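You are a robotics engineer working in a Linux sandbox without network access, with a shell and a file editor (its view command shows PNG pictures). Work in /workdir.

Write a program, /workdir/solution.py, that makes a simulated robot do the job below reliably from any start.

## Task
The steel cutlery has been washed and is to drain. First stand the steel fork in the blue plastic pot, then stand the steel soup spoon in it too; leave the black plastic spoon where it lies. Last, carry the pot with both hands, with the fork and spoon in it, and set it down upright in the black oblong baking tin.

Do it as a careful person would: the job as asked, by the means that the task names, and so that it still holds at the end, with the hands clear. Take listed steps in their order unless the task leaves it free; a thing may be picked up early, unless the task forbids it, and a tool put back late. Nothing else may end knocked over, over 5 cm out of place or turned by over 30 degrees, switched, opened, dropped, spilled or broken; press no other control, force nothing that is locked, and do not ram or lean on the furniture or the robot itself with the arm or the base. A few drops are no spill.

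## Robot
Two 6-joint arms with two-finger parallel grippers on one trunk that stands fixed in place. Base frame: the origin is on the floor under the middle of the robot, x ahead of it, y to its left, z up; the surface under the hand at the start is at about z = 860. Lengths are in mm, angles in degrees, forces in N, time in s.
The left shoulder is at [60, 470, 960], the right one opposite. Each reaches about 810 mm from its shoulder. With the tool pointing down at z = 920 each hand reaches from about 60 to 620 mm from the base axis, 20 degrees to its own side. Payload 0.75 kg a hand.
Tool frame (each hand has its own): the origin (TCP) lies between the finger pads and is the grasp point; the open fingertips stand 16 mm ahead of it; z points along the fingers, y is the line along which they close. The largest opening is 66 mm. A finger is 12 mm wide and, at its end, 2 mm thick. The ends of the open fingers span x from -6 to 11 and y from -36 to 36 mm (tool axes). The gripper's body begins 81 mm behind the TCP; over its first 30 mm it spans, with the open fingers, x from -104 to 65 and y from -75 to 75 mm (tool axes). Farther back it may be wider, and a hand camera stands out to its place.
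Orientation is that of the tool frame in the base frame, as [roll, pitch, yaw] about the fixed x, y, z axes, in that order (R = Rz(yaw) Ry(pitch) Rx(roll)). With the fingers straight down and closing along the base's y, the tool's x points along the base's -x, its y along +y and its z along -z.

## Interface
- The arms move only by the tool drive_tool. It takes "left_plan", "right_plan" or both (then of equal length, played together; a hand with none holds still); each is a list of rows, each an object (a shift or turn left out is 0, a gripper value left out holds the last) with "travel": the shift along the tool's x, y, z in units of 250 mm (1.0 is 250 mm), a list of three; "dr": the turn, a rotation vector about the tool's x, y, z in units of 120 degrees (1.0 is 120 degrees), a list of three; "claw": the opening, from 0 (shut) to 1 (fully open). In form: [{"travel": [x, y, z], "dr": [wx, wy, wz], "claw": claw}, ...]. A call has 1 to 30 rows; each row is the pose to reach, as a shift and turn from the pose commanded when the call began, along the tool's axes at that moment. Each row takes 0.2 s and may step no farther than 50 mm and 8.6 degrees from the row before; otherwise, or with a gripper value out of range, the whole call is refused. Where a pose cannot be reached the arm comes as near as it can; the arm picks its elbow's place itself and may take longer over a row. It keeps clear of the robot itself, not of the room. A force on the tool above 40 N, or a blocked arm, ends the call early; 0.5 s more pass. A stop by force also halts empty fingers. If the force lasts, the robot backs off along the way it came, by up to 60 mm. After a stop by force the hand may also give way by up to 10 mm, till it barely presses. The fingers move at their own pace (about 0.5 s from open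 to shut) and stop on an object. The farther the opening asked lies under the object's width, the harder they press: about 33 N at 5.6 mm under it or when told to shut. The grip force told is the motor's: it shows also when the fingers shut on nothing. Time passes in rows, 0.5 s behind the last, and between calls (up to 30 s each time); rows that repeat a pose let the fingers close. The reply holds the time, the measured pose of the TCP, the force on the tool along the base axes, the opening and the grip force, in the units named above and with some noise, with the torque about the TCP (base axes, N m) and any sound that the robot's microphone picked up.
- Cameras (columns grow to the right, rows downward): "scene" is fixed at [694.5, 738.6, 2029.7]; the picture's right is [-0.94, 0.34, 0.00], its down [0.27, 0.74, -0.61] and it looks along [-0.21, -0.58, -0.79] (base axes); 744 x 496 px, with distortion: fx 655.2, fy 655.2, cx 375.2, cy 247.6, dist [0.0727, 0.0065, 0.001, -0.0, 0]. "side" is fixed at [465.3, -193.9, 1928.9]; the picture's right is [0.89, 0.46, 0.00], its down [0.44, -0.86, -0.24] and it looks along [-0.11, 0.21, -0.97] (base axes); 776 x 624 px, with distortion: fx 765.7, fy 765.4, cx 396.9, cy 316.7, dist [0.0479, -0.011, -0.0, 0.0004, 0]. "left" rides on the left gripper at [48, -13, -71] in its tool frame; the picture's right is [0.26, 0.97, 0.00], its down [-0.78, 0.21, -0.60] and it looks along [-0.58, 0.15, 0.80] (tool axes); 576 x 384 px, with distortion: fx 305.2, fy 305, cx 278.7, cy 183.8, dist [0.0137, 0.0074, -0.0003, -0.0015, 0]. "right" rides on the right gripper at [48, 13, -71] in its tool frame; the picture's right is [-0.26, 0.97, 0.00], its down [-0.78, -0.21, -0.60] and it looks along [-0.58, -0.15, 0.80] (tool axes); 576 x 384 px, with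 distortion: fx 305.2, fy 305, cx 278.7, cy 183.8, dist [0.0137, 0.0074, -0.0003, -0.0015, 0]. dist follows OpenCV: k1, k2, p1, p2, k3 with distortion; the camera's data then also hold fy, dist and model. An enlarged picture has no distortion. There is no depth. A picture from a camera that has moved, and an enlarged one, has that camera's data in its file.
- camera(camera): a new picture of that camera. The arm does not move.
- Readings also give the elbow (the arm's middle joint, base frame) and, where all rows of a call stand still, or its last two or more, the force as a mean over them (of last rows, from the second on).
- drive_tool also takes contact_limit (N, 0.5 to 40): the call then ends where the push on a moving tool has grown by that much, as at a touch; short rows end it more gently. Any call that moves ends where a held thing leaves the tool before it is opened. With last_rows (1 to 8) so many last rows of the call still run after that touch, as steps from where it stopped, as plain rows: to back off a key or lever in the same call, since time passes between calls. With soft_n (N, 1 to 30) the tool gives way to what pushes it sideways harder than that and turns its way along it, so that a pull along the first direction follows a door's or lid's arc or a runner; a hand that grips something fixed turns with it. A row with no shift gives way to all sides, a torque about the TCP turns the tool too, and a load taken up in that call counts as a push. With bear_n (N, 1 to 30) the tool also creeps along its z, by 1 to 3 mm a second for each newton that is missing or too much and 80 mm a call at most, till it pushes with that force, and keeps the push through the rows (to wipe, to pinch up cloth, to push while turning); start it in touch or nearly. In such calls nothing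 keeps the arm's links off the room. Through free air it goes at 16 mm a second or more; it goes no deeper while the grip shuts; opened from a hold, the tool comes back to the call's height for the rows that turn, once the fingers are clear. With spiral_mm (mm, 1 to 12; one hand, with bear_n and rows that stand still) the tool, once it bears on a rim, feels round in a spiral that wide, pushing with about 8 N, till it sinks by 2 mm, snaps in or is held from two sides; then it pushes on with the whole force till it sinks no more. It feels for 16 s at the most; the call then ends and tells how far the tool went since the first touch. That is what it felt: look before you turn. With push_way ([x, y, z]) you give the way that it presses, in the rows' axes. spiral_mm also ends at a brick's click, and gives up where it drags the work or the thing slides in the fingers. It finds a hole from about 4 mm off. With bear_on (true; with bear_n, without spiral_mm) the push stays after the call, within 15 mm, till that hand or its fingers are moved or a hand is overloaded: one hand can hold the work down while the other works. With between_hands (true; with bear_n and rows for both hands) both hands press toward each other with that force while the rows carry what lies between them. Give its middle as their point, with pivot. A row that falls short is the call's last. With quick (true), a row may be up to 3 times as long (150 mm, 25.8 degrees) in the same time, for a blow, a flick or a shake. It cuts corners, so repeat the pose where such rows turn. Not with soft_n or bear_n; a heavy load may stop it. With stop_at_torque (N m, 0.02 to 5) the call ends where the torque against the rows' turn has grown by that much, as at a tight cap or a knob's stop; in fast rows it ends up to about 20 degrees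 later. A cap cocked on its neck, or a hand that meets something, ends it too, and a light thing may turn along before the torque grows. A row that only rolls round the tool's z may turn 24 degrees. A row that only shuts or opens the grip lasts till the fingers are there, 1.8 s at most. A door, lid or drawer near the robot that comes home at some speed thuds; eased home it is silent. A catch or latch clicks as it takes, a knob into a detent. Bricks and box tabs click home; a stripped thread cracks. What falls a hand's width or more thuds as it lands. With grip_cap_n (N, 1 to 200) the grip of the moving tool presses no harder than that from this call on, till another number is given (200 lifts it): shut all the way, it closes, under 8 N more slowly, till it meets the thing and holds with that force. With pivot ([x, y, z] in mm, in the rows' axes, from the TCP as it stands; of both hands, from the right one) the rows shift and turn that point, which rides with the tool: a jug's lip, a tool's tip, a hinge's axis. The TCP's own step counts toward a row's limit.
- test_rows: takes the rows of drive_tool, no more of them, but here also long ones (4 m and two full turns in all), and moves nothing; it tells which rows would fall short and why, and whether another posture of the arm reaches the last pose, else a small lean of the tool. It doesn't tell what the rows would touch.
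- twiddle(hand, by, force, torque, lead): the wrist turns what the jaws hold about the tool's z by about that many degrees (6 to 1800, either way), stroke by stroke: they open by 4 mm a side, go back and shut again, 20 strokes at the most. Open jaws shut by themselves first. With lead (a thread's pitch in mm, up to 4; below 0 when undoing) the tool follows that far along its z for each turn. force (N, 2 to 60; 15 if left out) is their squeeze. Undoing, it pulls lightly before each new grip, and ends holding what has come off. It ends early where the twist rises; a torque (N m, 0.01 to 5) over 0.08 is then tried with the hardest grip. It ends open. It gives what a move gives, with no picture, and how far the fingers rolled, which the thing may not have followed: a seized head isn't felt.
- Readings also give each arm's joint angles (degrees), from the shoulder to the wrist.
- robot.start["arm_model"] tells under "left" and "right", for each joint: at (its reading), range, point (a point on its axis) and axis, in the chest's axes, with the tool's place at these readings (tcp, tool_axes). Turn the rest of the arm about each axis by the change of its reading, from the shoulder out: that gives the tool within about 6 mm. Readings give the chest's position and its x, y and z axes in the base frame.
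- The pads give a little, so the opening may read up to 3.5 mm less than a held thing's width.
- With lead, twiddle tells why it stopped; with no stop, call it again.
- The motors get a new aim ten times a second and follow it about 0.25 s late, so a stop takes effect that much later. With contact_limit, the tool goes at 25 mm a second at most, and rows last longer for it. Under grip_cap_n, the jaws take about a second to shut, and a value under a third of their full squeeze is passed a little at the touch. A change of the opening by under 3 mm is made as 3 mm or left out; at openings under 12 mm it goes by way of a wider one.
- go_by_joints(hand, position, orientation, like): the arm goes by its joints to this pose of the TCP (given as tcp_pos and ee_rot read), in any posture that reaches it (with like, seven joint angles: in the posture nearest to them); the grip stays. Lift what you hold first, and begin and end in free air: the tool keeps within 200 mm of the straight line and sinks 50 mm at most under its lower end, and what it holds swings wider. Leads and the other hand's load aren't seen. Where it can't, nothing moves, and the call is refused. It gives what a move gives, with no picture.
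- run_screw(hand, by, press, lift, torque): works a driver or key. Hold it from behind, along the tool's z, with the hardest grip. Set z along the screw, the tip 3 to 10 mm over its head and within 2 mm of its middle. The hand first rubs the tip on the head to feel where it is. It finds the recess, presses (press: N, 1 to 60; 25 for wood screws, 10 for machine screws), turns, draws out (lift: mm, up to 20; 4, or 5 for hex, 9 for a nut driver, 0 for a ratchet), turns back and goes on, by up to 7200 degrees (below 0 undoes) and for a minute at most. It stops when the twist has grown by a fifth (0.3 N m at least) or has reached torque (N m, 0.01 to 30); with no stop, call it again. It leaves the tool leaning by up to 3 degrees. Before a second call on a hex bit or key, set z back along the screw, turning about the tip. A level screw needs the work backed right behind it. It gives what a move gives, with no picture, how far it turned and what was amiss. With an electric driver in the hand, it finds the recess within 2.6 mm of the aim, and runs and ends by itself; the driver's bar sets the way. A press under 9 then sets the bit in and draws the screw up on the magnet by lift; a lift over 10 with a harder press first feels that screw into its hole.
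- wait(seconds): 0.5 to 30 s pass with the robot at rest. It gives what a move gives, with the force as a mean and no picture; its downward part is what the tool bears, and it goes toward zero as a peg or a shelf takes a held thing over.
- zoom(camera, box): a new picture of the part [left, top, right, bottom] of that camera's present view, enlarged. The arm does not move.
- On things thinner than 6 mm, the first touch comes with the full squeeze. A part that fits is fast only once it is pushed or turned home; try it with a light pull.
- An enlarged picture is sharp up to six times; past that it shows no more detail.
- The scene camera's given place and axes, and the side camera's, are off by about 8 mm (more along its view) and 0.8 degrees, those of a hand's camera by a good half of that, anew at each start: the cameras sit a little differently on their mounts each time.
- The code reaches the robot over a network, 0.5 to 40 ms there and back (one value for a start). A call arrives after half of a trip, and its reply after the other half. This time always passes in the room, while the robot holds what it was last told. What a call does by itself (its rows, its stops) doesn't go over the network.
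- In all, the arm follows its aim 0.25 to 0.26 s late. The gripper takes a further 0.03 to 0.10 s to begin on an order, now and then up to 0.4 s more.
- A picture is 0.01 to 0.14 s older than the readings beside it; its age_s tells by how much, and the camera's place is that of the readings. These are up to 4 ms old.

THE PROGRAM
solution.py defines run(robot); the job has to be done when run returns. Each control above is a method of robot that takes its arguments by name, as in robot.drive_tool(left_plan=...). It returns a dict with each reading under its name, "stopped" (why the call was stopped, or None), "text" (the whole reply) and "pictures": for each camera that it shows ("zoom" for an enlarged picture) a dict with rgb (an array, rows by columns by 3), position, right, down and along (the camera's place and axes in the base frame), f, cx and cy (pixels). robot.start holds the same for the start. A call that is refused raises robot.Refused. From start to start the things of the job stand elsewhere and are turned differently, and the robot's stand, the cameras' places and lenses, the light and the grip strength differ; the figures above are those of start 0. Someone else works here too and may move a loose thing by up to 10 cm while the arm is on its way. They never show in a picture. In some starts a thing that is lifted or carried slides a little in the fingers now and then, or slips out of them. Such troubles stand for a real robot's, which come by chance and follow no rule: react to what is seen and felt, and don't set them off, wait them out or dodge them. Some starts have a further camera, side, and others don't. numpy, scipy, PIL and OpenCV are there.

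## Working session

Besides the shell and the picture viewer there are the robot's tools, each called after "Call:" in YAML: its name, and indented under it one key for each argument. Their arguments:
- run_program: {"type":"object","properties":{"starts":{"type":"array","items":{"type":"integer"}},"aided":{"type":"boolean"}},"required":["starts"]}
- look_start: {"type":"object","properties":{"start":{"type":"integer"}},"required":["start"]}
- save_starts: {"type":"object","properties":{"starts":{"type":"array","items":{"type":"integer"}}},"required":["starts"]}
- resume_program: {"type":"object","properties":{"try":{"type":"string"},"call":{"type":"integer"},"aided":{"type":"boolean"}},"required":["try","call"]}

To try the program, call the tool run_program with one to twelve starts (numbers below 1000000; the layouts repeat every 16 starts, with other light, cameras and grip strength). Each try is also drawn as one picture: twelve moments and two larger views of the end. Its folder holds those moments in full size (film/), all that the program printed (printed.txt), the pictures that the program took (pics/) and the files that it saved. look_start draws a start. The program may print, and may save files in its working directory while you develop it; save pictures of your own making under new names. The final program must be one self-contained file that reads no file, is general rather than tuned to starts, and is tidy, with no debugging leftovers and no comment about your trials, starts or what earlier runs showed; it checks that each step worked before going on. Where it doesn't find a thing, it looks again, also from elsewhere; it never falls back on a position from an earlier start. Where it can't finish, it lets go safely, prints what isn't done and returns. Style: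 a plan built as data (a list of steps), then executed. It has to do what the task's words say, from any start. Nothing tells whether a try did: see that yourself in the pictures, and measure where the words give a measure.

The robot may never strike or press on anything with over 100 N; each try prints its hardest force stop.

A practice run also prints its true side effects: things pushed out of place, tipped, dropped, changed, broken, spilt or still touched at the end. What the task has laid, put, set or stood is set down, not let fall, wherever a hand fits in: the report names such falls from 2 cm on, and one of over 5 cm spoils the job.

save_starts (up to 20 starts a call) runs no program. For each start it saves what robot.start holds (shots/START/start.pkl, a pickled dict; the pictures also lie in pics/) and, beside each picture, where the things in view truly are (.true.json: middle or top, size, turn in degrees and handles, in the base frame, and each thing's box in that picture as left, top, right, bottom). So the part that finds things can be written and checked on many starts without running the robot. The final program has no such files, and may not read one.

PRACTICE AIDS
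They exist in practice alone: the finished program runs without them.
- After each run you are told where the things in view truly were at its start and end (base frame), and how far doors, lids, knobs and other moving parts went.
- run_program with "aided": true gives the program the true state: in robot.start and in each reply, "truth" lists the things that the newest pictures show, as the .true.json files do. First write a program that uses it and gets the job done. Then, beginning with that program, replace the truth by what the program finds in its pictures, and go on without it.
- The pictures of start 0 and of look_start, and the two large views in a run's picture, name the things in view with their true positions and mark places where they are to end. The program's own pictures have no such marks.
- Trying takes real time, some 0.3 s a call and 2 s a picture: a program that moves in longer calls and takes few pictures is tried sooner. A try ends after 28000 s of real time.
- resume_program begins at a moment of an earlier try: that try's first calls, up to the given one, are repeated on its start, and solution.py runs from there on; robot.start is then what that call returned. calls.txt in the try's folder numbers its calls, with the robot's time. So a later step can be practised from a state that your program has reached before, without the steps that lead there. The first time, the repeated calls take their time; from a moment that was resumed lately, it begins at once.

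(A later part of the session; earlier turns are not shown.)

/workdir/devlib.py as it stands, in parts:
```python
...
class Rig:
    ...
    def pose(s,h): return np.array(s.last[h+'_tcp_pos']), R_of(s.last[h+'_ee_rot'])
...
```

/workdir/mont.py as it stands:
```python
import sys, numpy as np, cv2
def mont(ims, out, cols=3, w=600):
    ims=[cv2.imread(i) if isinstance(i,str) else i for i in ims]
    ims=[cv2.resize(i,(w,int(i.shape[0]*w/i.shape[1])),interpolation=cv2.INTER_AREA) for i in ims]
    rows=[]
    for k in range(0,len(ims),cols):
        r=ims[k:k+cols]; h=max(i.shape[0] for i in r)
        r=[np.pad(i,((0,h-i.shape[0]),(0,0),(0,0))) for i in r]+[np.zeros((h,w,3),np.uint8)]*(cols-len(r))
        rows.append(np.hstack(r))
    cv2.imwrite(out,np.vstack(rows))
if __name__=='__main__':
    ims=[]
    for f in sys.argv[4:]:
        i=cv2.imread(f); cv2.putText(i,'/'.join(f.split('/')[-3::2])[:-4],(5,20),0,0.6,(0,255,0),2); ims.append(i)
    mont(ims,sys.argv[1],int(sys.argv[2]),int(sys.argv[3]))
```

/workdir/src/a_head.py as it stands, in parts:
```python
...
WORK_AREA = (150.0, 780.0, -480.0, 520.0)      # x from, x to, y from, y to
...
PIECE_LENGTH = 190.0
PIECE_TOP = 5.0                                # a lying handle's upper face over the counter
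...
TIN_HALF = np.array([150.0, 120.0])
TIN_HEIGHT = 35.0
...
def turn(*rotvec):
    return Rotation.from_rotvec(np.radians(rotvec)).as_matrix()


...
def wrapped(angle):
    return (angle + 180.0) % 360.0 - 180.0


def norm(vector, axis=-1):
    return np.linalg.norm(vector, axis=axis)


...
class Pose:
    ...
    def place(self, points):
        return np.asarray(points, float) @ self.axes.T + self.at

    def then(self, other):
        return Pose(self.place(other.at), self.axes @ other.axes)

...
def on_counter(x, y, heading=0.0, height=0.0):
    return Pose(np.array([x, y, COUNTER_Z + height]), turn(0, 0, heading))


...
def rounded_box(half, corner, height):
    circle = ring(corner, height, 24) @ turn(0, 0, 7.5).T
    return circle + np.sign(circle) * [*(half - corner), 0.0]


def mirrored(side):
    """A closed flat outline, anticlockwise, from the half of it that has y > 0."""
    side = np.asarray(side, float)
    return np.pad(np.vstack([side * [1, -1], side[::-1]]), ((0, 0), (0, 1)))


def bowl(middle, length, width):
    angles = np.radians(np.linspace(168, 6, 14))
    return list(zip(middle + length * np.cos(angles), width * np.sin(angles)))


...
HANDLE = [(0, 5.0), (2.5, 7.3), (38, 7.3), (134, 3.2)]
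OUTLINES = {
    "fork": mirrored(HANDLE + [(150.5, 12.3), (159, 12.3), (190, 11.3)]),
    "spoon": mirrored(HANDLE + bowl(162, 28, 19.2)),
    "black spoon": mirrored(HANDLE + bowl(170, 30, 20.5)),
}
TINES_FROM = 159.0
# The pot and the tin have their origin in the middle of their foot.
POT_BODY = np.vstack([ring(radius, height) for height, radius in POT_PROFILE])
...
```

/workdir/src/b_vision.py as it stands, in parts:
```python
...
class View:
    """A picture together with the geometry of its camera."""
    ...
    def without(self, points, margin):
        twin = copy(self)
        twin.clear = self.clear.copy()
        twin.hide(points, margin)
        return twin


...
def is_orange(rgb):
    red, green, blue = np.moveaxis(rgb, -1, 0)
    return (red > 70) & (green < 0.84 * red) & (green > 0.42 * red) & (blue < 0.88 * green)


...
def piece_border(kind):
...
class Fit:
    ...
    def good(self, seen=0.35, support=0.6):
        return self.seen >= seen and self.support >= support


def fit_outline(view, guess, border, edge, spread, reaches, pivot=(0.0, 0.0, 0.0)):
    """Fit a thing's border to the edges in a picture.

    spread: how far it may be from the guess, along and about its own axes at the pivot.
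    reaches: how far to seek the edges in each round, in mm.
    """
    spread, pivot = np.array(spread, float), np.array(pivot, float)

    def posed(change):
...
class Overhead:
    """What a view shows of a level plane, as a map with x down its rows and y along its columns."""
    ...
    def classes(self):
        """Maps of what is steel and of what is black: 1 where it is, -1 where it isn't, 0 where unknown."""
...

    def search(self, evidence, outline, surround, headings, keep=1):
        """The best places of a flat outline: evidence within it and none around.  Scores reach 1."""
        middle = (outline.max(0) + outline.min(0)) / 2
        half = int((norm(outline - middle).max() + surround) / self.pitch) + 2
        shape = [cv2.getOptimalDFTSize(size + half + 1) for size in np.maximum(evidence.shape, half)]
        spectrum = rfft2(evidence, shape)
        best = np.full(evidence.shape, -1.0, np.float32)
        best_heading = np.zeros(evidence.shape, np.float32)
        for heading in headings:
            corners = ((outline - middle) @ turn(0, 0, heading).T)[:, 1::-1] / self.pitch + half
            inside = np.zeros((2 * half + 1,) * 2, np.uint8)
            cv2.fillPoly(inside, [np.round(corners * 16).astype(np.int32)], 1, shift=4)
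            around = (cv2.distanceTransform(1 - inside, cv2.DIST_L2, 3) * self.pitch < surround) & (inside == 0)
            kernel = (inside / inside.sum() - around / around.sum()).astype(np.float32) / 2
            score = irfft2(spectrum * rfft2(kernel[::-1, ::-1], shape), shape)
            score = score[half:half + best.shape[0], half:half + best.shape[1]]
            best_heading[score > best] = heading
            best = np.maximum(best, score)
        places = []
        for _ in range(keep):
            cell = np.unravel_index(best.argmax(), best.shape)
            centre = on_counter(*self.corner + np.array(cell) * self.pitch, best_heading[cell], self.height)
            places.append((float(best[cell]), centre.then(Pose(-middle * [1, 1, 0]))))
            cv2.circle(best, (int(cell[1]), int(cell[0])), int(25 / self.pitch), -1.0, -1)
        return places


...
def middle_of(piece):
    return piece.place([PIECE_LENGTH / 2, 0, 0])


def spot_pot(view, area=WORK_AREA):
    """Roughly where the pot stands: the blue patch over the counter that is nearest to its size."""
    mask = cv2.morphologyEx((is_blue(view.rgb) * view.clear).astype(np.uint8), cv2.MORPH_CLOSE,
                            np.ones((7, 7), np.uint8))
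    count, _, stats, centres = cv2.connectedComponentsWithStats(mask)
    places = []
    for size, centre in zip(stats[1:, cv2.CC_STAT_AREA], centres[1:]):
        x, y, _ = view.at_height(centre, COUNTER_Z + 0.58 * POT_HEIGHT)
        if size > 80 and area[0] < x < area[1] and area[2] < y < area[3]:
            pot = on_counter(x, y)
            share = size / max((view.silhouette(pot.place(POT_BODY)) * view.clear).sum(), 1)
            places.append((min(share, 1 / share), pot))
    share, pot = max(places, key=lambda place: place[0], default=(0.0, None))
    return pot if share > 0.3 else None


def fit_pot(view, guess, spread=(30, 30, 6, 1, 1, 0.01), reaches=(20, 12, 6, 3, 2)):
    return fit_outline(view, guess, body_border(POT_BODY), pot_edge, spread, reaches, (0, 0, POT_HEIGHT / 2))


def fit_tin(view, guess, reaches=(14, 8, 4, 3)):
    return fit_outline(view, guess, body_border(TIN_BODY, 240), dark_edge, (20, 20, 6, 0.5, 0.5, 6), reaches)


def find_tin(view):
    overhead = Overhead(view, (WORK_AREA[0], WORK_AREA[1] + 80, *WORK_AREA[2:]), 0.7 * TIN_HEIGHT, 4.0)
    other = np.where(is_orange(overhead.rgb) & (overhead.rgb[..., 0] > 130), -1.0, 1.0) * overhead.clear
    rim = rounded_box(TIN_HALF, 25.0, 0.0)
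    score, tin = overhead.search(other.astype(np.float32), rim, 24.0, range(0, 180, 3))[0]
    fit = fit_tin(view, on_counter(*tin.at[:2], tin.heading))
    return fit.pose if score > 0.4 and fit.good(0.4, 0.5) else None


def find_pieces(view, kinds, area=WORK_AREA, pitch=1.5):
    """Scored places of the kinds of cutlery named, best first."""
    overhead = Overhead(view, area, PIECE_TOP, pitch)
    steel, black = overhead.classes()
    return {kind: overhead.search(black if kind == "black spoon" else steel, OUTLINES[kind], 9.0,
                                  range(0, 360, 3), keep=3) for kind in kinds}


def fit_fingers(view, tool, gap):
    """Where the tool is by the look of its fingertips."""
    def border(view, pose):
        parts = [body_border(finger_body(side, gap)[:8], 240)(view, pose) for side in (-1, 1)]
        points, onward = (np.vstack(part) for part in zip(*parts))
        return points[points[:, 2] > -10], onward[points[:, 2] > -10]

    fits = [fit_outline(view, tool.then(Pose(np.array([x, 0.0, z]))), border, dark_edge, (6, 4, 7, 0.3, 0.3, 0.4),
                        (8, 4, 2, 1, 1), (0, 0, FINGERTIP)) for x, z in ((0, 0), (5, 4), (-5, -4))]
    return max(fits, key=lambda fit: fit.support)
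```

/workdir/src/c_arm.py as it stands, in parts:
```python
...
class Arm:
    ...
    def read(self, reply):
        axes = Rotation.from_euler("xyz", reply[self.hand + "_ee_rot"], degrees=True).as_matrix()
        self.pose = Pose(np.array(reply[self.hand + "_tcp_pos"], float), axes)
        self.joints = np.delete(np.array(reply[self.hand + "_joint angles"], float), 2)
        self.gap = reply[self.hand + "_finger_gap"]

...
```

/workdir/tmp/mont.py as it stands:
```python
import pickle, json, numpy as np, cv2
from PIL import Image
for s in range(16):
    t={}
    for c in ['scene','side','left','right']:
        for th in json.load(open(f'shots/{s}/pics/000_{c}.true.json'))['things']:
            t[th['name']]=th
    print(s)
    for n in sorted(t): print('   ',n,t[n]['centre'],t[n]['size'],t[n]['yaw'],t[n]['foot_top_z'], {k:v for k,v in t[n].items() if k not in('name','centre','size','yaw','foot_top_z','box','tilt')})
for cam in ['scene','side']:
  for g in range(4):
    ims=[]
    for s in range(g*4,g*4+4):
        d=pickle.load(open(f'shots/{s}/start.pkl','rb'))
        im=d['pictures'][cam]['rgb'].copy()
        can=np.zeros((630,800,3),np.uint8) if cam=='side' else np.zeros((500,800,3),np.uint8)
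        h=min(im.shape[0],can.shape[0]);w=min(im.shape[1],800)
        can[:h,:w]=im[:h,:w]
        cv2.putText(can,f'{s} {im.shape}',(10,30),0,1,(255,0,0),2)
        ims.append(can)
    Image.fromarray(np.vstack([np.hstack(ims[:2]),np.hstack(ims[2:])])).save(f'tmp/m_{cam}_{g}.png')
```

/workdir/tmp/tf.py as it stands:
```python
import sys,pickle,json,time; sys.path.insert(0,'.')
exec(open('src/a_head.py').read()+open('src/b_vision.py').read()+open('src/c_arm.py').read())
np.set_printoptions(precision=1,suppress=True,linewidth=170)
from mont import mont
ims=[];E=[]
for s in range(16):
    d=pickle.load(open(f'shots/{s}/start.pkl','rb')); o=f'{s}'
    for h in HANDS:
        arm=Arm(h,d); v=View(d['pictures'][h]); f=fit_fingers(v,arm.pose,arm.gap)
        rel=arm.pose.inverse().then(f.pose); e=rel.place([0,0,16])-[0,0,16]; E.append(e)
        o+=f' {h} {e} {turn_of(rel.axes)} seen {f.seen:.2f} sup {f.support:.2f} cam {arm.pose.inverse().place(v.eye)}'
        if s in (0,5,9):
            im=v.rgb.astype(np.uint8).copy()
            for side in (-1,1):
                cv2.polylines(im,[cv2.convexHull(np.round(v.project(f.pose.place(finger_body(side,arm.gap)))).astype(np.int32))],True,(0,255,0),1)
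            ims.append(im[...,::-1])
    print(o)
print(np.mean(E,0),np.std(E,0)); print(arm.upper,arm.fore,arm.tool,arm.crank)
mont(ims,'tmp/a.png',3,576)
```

View /workdir/tmp/a.png

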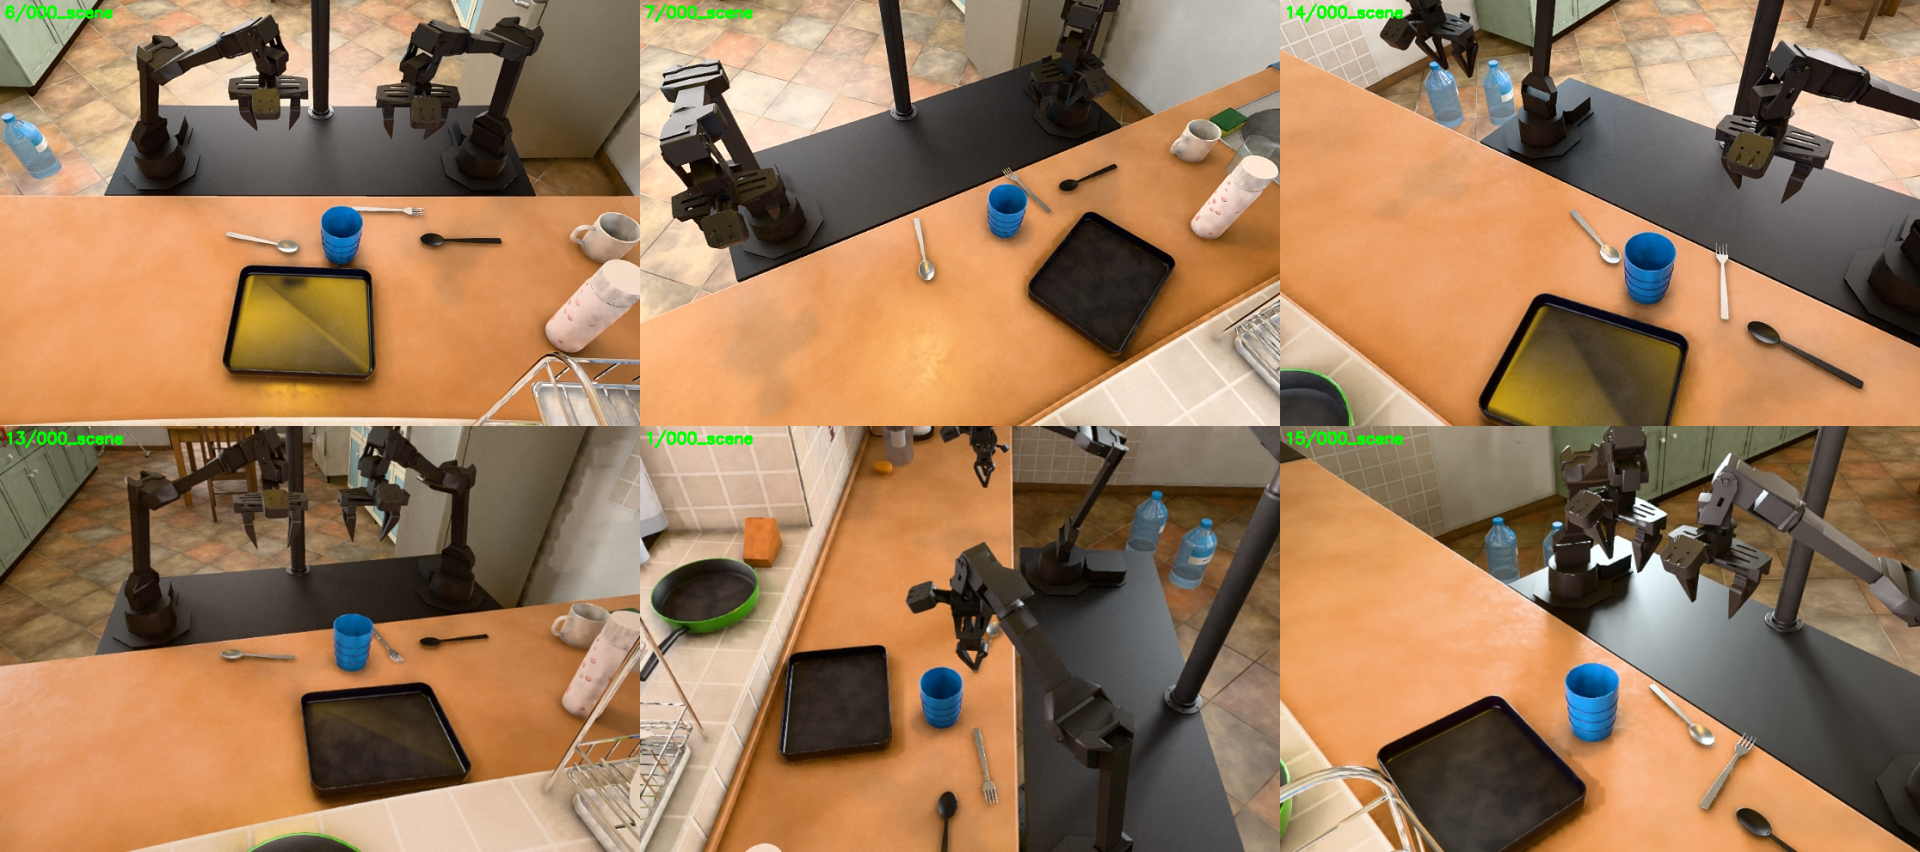

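```bash
cd /workdir && python3 - <<'EOF'
b=open('src/b_vision.py').read()
b=b.replace('''    def search(self, evidence, outline, surround, headings, keep=1):
        """The best places of a flat outline: evidence within it and none around.  Scores reach 1."""''','''    def search(self, evidence, outline, band, headings, keep=3):
        """The best places of a flat outline: evidence in a band within it and none in a band around."""''')
b=b.replace("half = int((norm(outline - middle).max() + surround) / self.pitch) + 2","half = int((norm(outline - middle).max() + band) / self.pitch) + 2")
b=b.replace('''            around = (cv2.distanceTransform(1 - inside, cv2.DIST_L2, 3) * self.pitch < surround) & (inside == 0)
            kernel = (inside / inside.sum() - around / around.sum()).astype(np.float32) / 2
''','''            within, around = (part * (cv2.distanceTransform(part, cv2.DIST_L2, 3) * self.pitch < band)
                              for part in (inside, 1 - inside))
            kernel = (within / within.sum() - around / around.sum()).astype(np.float32) / 2
''')
i=b.index('def find_tin'); j=b.index('def fit_fingers')
b=b[:i]+'''def find_tin(view):
    """The tin, by its black rim on the counter."""
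    overhead = Overhead(view, (WORK_AREA[0], WORK_AREA[1] + 80, *WORK_AREA[2:]), 0.7 * TIN_HEIGHT, 3.0)
    bright = overhead.rgb.max(-1)
    counter = is_orange(overhead.rgb) & (bright > 0.6 * np.percentile(bright, 80))
    evidence = np.where(counter, -1.0, bright < 0.45 * np.percentile(bright, 80)) * overhead.clear
    places = overhead.search(evidence.astype(np.float32), rounded_box(TIN_HALF, 25.0, 0.0), 14.0, range(0, 180, 3))
    fits = [fit_tin(view, on_counter(*tin.at[:2], tin.heading)) for score, tin in places if score > 0.25]
    return best_of(fits, seen=0.4, support=0.55)


def piece_places(view, kind, area, pitch=1.5):
    """The places that look most like this piece of steel cutlery, best first."""
    overhead = Overhead(view, area, PIECE_TOP, pitch)
    places = overhead.search(overhead.classes()[0], OUTLINES[kind], 9.0, range(0, 360, 3), keep=4)
    return [piece for score, piece in places if score > 0.25]


def fit_piece(view, kind, guess, spread=(15, 15, 6, 2, 2, 8), reaches=(8, 4, 2, 1.5, 1.5), pivot=(60, 0, 0)):
    return fit_outline(view, guess, piece_border(kind), steel_edge, spread, reaches, pivot)


def recognise(view, kind, guess):
    """Fit a piece near the guess; None unless its outline suits better than the other piece's."""
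    fits = {name: max((fit_piece(view, name, pose) for pose in (guess, reversed_piece(guess))),
                      key=lambda fit: fit.support) for name in OUTLINES}
    fit = fits[kind]
    return fit.pose if fit.good(0.5, 0.55) and fit.support == max(each.support for each in fits.values()) else None


'''+b[j:]
b=b.replace('''def fit_outline(''','''def best_of(fits, **least):
    """The pose of the best supported fit that is good, or None."""
    fit = max((fit for fit in fits if fit.good(**least)), key=lambda fit: fit.support * fit.seen, default=None)
    return fit and fit.pose


def fit_outline(''',1)
b=b.replace('''def spot_pot(''','''def reversed_piece(piece):
    return piece.then(Pose(np.array([PIECE_LENGTH, 0.0, 0.0]), turn(0, 0, 180)))


def spot_pot(''',1)
b=b.replace("(20, 20, 6, 0.5, 0.5, 6), reaches)","(20, 20, 1, 0.5, 0.5, 6), reaches)")
b=b.replace("spread=(30, 30, 6, 1, 1, 0.01)","spread=(30, 30, 1, 1, 1, 0.01)")
b=b.replace("for x, z in ((0, 0), (5, 4), (-5, -4))]","for x, z in ((0, 0), *product((-4, 4), (-7, 7)))]")
open('src/b_vision.py','w').write(b)
a=open('src/a_head.py').read()
a=a.replace('''    "black spoon": mirrored(HANDLE + bowl(170, 30, 20.5)),\n''','').replace("TINES_FROM = 159.0\n","")
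open('src/a_head.py','w').write(a)
EOF
cat > tmp/tv.py <<'EOF'
import sys,pickle,json,time; sys.path.insert(0,'.')
exec(open('src/a_head.py').read()+open('src/b_vision.py').read())
np.set_printoptions(precision=0,suppress=True,linewidth=170)
def truths(s):
    t={}
    for c in ['scene','side','left','right']:
        for th in json.load(open(f'shots/{s}/pics/000_{c}.true.json'))['things']: t[th['name']]=th
    return t
NM={'fork':'fork','spoon':'soup spoon'}
if __name__=='__main__':
  for s in range(16):
    d=pickle.load(open(f'shots/{s}/start.pkl','rb')); t=truths(s)
    for cam in ('scene','side'):
        t0=time.time(); v=View(d['pictures'][cam]); o=f'{s} {cam} '
        p=spot_pot(v)
        if p:
            f=fit_pot(v,p); o+=f"pot {(f.pose.at-[*t['cutlery pot']['centre'][:2],860])[:2]} {f.support:.2f} "; v=v.without(f.pose.place(POT_BODY),2)
        tin=find_tin(v)
        o+=f"tin {(tin.at-[*t['pie tin']['centre'][:2],860])[:2]} {(tin.heading-t['pie tin']['yaw']+90)%180-90:.0f} {fit_tin(v,tin).support:.2f} " if tin else 'NO TIN '
        for k in OUTLINES:
            T=t[NM[k]]; pl=piece_places(v,k,WORK_AREA)
            idx=[i for i,P in enumerate(pl) if norm(middle_of(P)-T['centre'])<45]
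            o+=f"| {k[:2]} #{idx}/{len(pl)} "
            if idx: P=pl[idx[0]]; o+=f"{(middle_of(P)-T['centre'])[:2]} {wrapped(P.heading-T['yaw']):.0f}"
        print(o,f'{time.time()-t0:.1f}s')
EOF
python3 tmp/tv.py;  python3 tmp/tf.py | cut -c1-190 | sed -n '1p;16p'
```

```text
0 scene pot [ -5. -11.] 1.00 tin [-3. -9.] -0 0.81 | fo #[0]/4 [-3. -6.] 0| sp #[0]/4 [ -7. -12.] -2 0.8s
0 side pot [4. 8.] 1.00 tin [4. 8.] -0 1.00 | fo #[1]/4 [ 3. 10.] 0| sp #[0, 3]/4 [5. 6.] 1 0.8s
1 scene pot [14. -2.] 0.97 tin [10.  1.] -0 0.95 | fo #[0, 1, 3]/4 [15. -4.] 0| sp #[]/4  0.8s
1 side pot [ -3. -11.] 1.00 tin [ -4. -12.] -0 0.98 | fo #[0, 2]/4 [ -2. -14.] 0| sp #[0, 3]/4 [ -1. -10.] -1 0.8s
2 scene pot [-8. -4.] 0.89 tin [-13.  -4.] 1 0.86 | fo #[0]/4 [-4. -2.] -1| sp #[]/4  0.8s
2 side pot [-27.  -1.] 1.00 tin [-31.  -1.] 0 1.00 | fo #[0, 2, 3]/4 [-28.   0.] 2| sp #[0]/4 [-27.  -1.] 0 0.8s
3 scene pot [-2. 16.] 0.96 tin [ 0. 17.] -1 0.89 | fo #[0]/4 [ 3. 11.] -2| sp #[0]/4 [-3. 19.] -1 0.8s
3 side pot [-4.  5.] 0.92 tin [-5.  7.] -0 1.00 | fo #[0, 2]/4 [-3.  6.] 1| sp #[0]/4 [-4.  8.] -1 0.8s
4 scene pot [-6. -0.] 0.96 tin [-6. -0.] 0 1.00 | fo #[0]/4 [-8.  0.] 1| sp #[0, 3]/4 [-8. -2.] -1 0.8s
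4 side pot [4. 9.] 1.00 tin [2. 8.] 1 0.75 | fo #[2]/4 [5. 8.] 1| sp #[0, 2]/4 [ 4. 10.] -1 0.8s
5 scene pot [-10.  -9.] 1.00 tin [-10. -15.] -1 0.99 | fo #[0]/4 [-12.  -9.] -0| sp #[1]/4 [-12. -13.] 0 0.8s
5 side pot [-8. -3.] 1.00 tin [-10.  -2.] 0 1.00 | fo #[0, 2, 3]/4 [-12.  -3.] -0| sp #[0, 3]/4 [-6. -1.] 0 0.8s
6 scene pot [-7. -4.] 0.96 tin [-7. -2.] -0 1.00 | fo #[1]/4 [-8. -8.] 1| sp #[0]/4 [-5. -5.] 0 0.8s
6 side pot [-1.  3.] 1.00 tin [-3.  2.] -1 0.99 | fo #[]/4 | sp #[0, 2]/4 [ 2. 16.] 0 0.8s
7 scene pot [-13. -10.] 1.00 tin [-10.  -8.] 1 1.00 | fo #[0]/4 [-16.  -9.] -0| sp #[0, 3]/4 [-13. -14.] 0 0.7s
7 side pot [ 7. -0.] 1.00 tin [4. 1.] 1 0.94 | fo #[]/4 | sp #[0, 1]/4 [7. 1.] 0 0.7s
8 scene pot [ 1. -6.] 1.00 tin [ 3. -4.] -0 1.00 | fo #[0]/4 [ 3. -6.] 1| sp #[0]/4 [ 2. -5.] 2 0.7s
8 side pot [-2.  6.] 0.91 tin [-5.  5.] -0 0.99 | fo #[0, 2, 3]/4 [-2.  4.] 1| sp #[0, 3]/4 [-0.  5.] 2 0.8s
9 scene pot [-3.  0.] 1.00 tin [-3. -1.] -1 0.99 | fo #[1]/4 [-3.  4.] 0| sp #[0]/4 [-6. -2.] -1 0.8s
9 side pot [-4.  0.] 1.00 tin [-6. -1.] -1 1.00 | fo #[1, 3]/4 [-4.  2.] 0| sp #[0, 2]/4 [-5. -0.] -1 0.8s
10 scene pot [4. 6.] 1.00 tin [4. 8.] 1 1.00 | fo #[0]/4 [3. 9.] 0| sp #[0]/4 [5. 7.] 1 0.8s
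10 side pot [-5. 11.] 1.00 tin [-4. 11.] 0 1.00 | fo #[3]/4 [-6. 15.] 0| sp #[0, 1, 2]/4 [-6. 10.] 1 0.7s
11 scene pot [2. 8.] 1.00 tin [ 4. 12.] -0 0.82 | fo #[1]/4 [-2.  9.] 1| sp #[0, 3]/4 [ 7. 11.] 2 0.8s
11 side pot [ -0. -11.] 0.99 NO TIN | fo #[1]/4 [ -2. -12.] 1| sp #[0]/4 [  1. -10.] -1 0.8s
12 scene pot [5. 2.] 0.98 tin [5. 1.] -1 0.86 | fo #[1]/4 [8. 8.] 0| sp #[0]/4 [5. 8.] -2 0.8s
12 side pot [-3.  5.] 1.00 tin [-0.  1.] -1 0.97 | fo #[3]/4 [-6.  7.] -3| sp #[0, 1, 2]/4 [-9.  2.] -2 0.8s
13 scene pot [-9.  1.] 1.00 tin [-5. -2.] -0 0.89 | fo #[1]/4 [-4. -2.] -1| sp #[0, 2]/4 [-11.   1.] -1 0.8s
13 side pot [-0.  4.] 1.00 tin [-2.  1.] -0 1.00 | fo #[0, 1]/4 [-0.  3.] -1| sp #[0]/4 [-2.  4.] -1 0.9s
14 scene pot [5. 9.] 0.99 tin [ 7. 12.] 1 1.00 | fo #[0, 3]/4 [ 7. 11.] 1| sp #[0]/4 [8. 9.] 2 0.8s
14 side pot [-0. -0.] 1.00 tin [-2. -1.] 0 1.00 | fo #[0, 3]/4 [ 1. -1.] 1| sp #[0, 2, 3]/4 [1. 0.] -1 0.8s
15 scene pot [  8. -15.] 0.99 tin [  9. -14.] -1 0.75 | fo #[0, 2]/4 [ 11. -12.] 1| sp #[0, 3]/4 [ 10. -13.] 1 0.9s
15 side pot [-7. 10.] 1.00 tin [-9. 12.] -0 1.00 | fo #[1, 2]/4 [-6. 10.] 1| sp #[0, 3]/4 [-7.  8.] 1 0.9s
0 left [ 3.3 -0.7  5.6] [-0.1  0.1  0. ] seen 1.00 sup 1.00 cam [ 47.4 -12.9 -71.6] right [-0.1 -0.3  2.7] [-0.1  0.1  0.5] seen 1.00 sup 0.88 cam [ 47.8  12.9 -71.6]
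15 left [-3.8  2.5  5.2] [ 0.  -0.4  0.8] seen 1.00 sup 0.92 cam [ 48.2 -13.4 -71.4] right [-4.1  2.  -2.2] [-0.  -0.5 -0.5] seen 1.00 sup 0.89 cam [ 48.3  12.8 -71.2]
```

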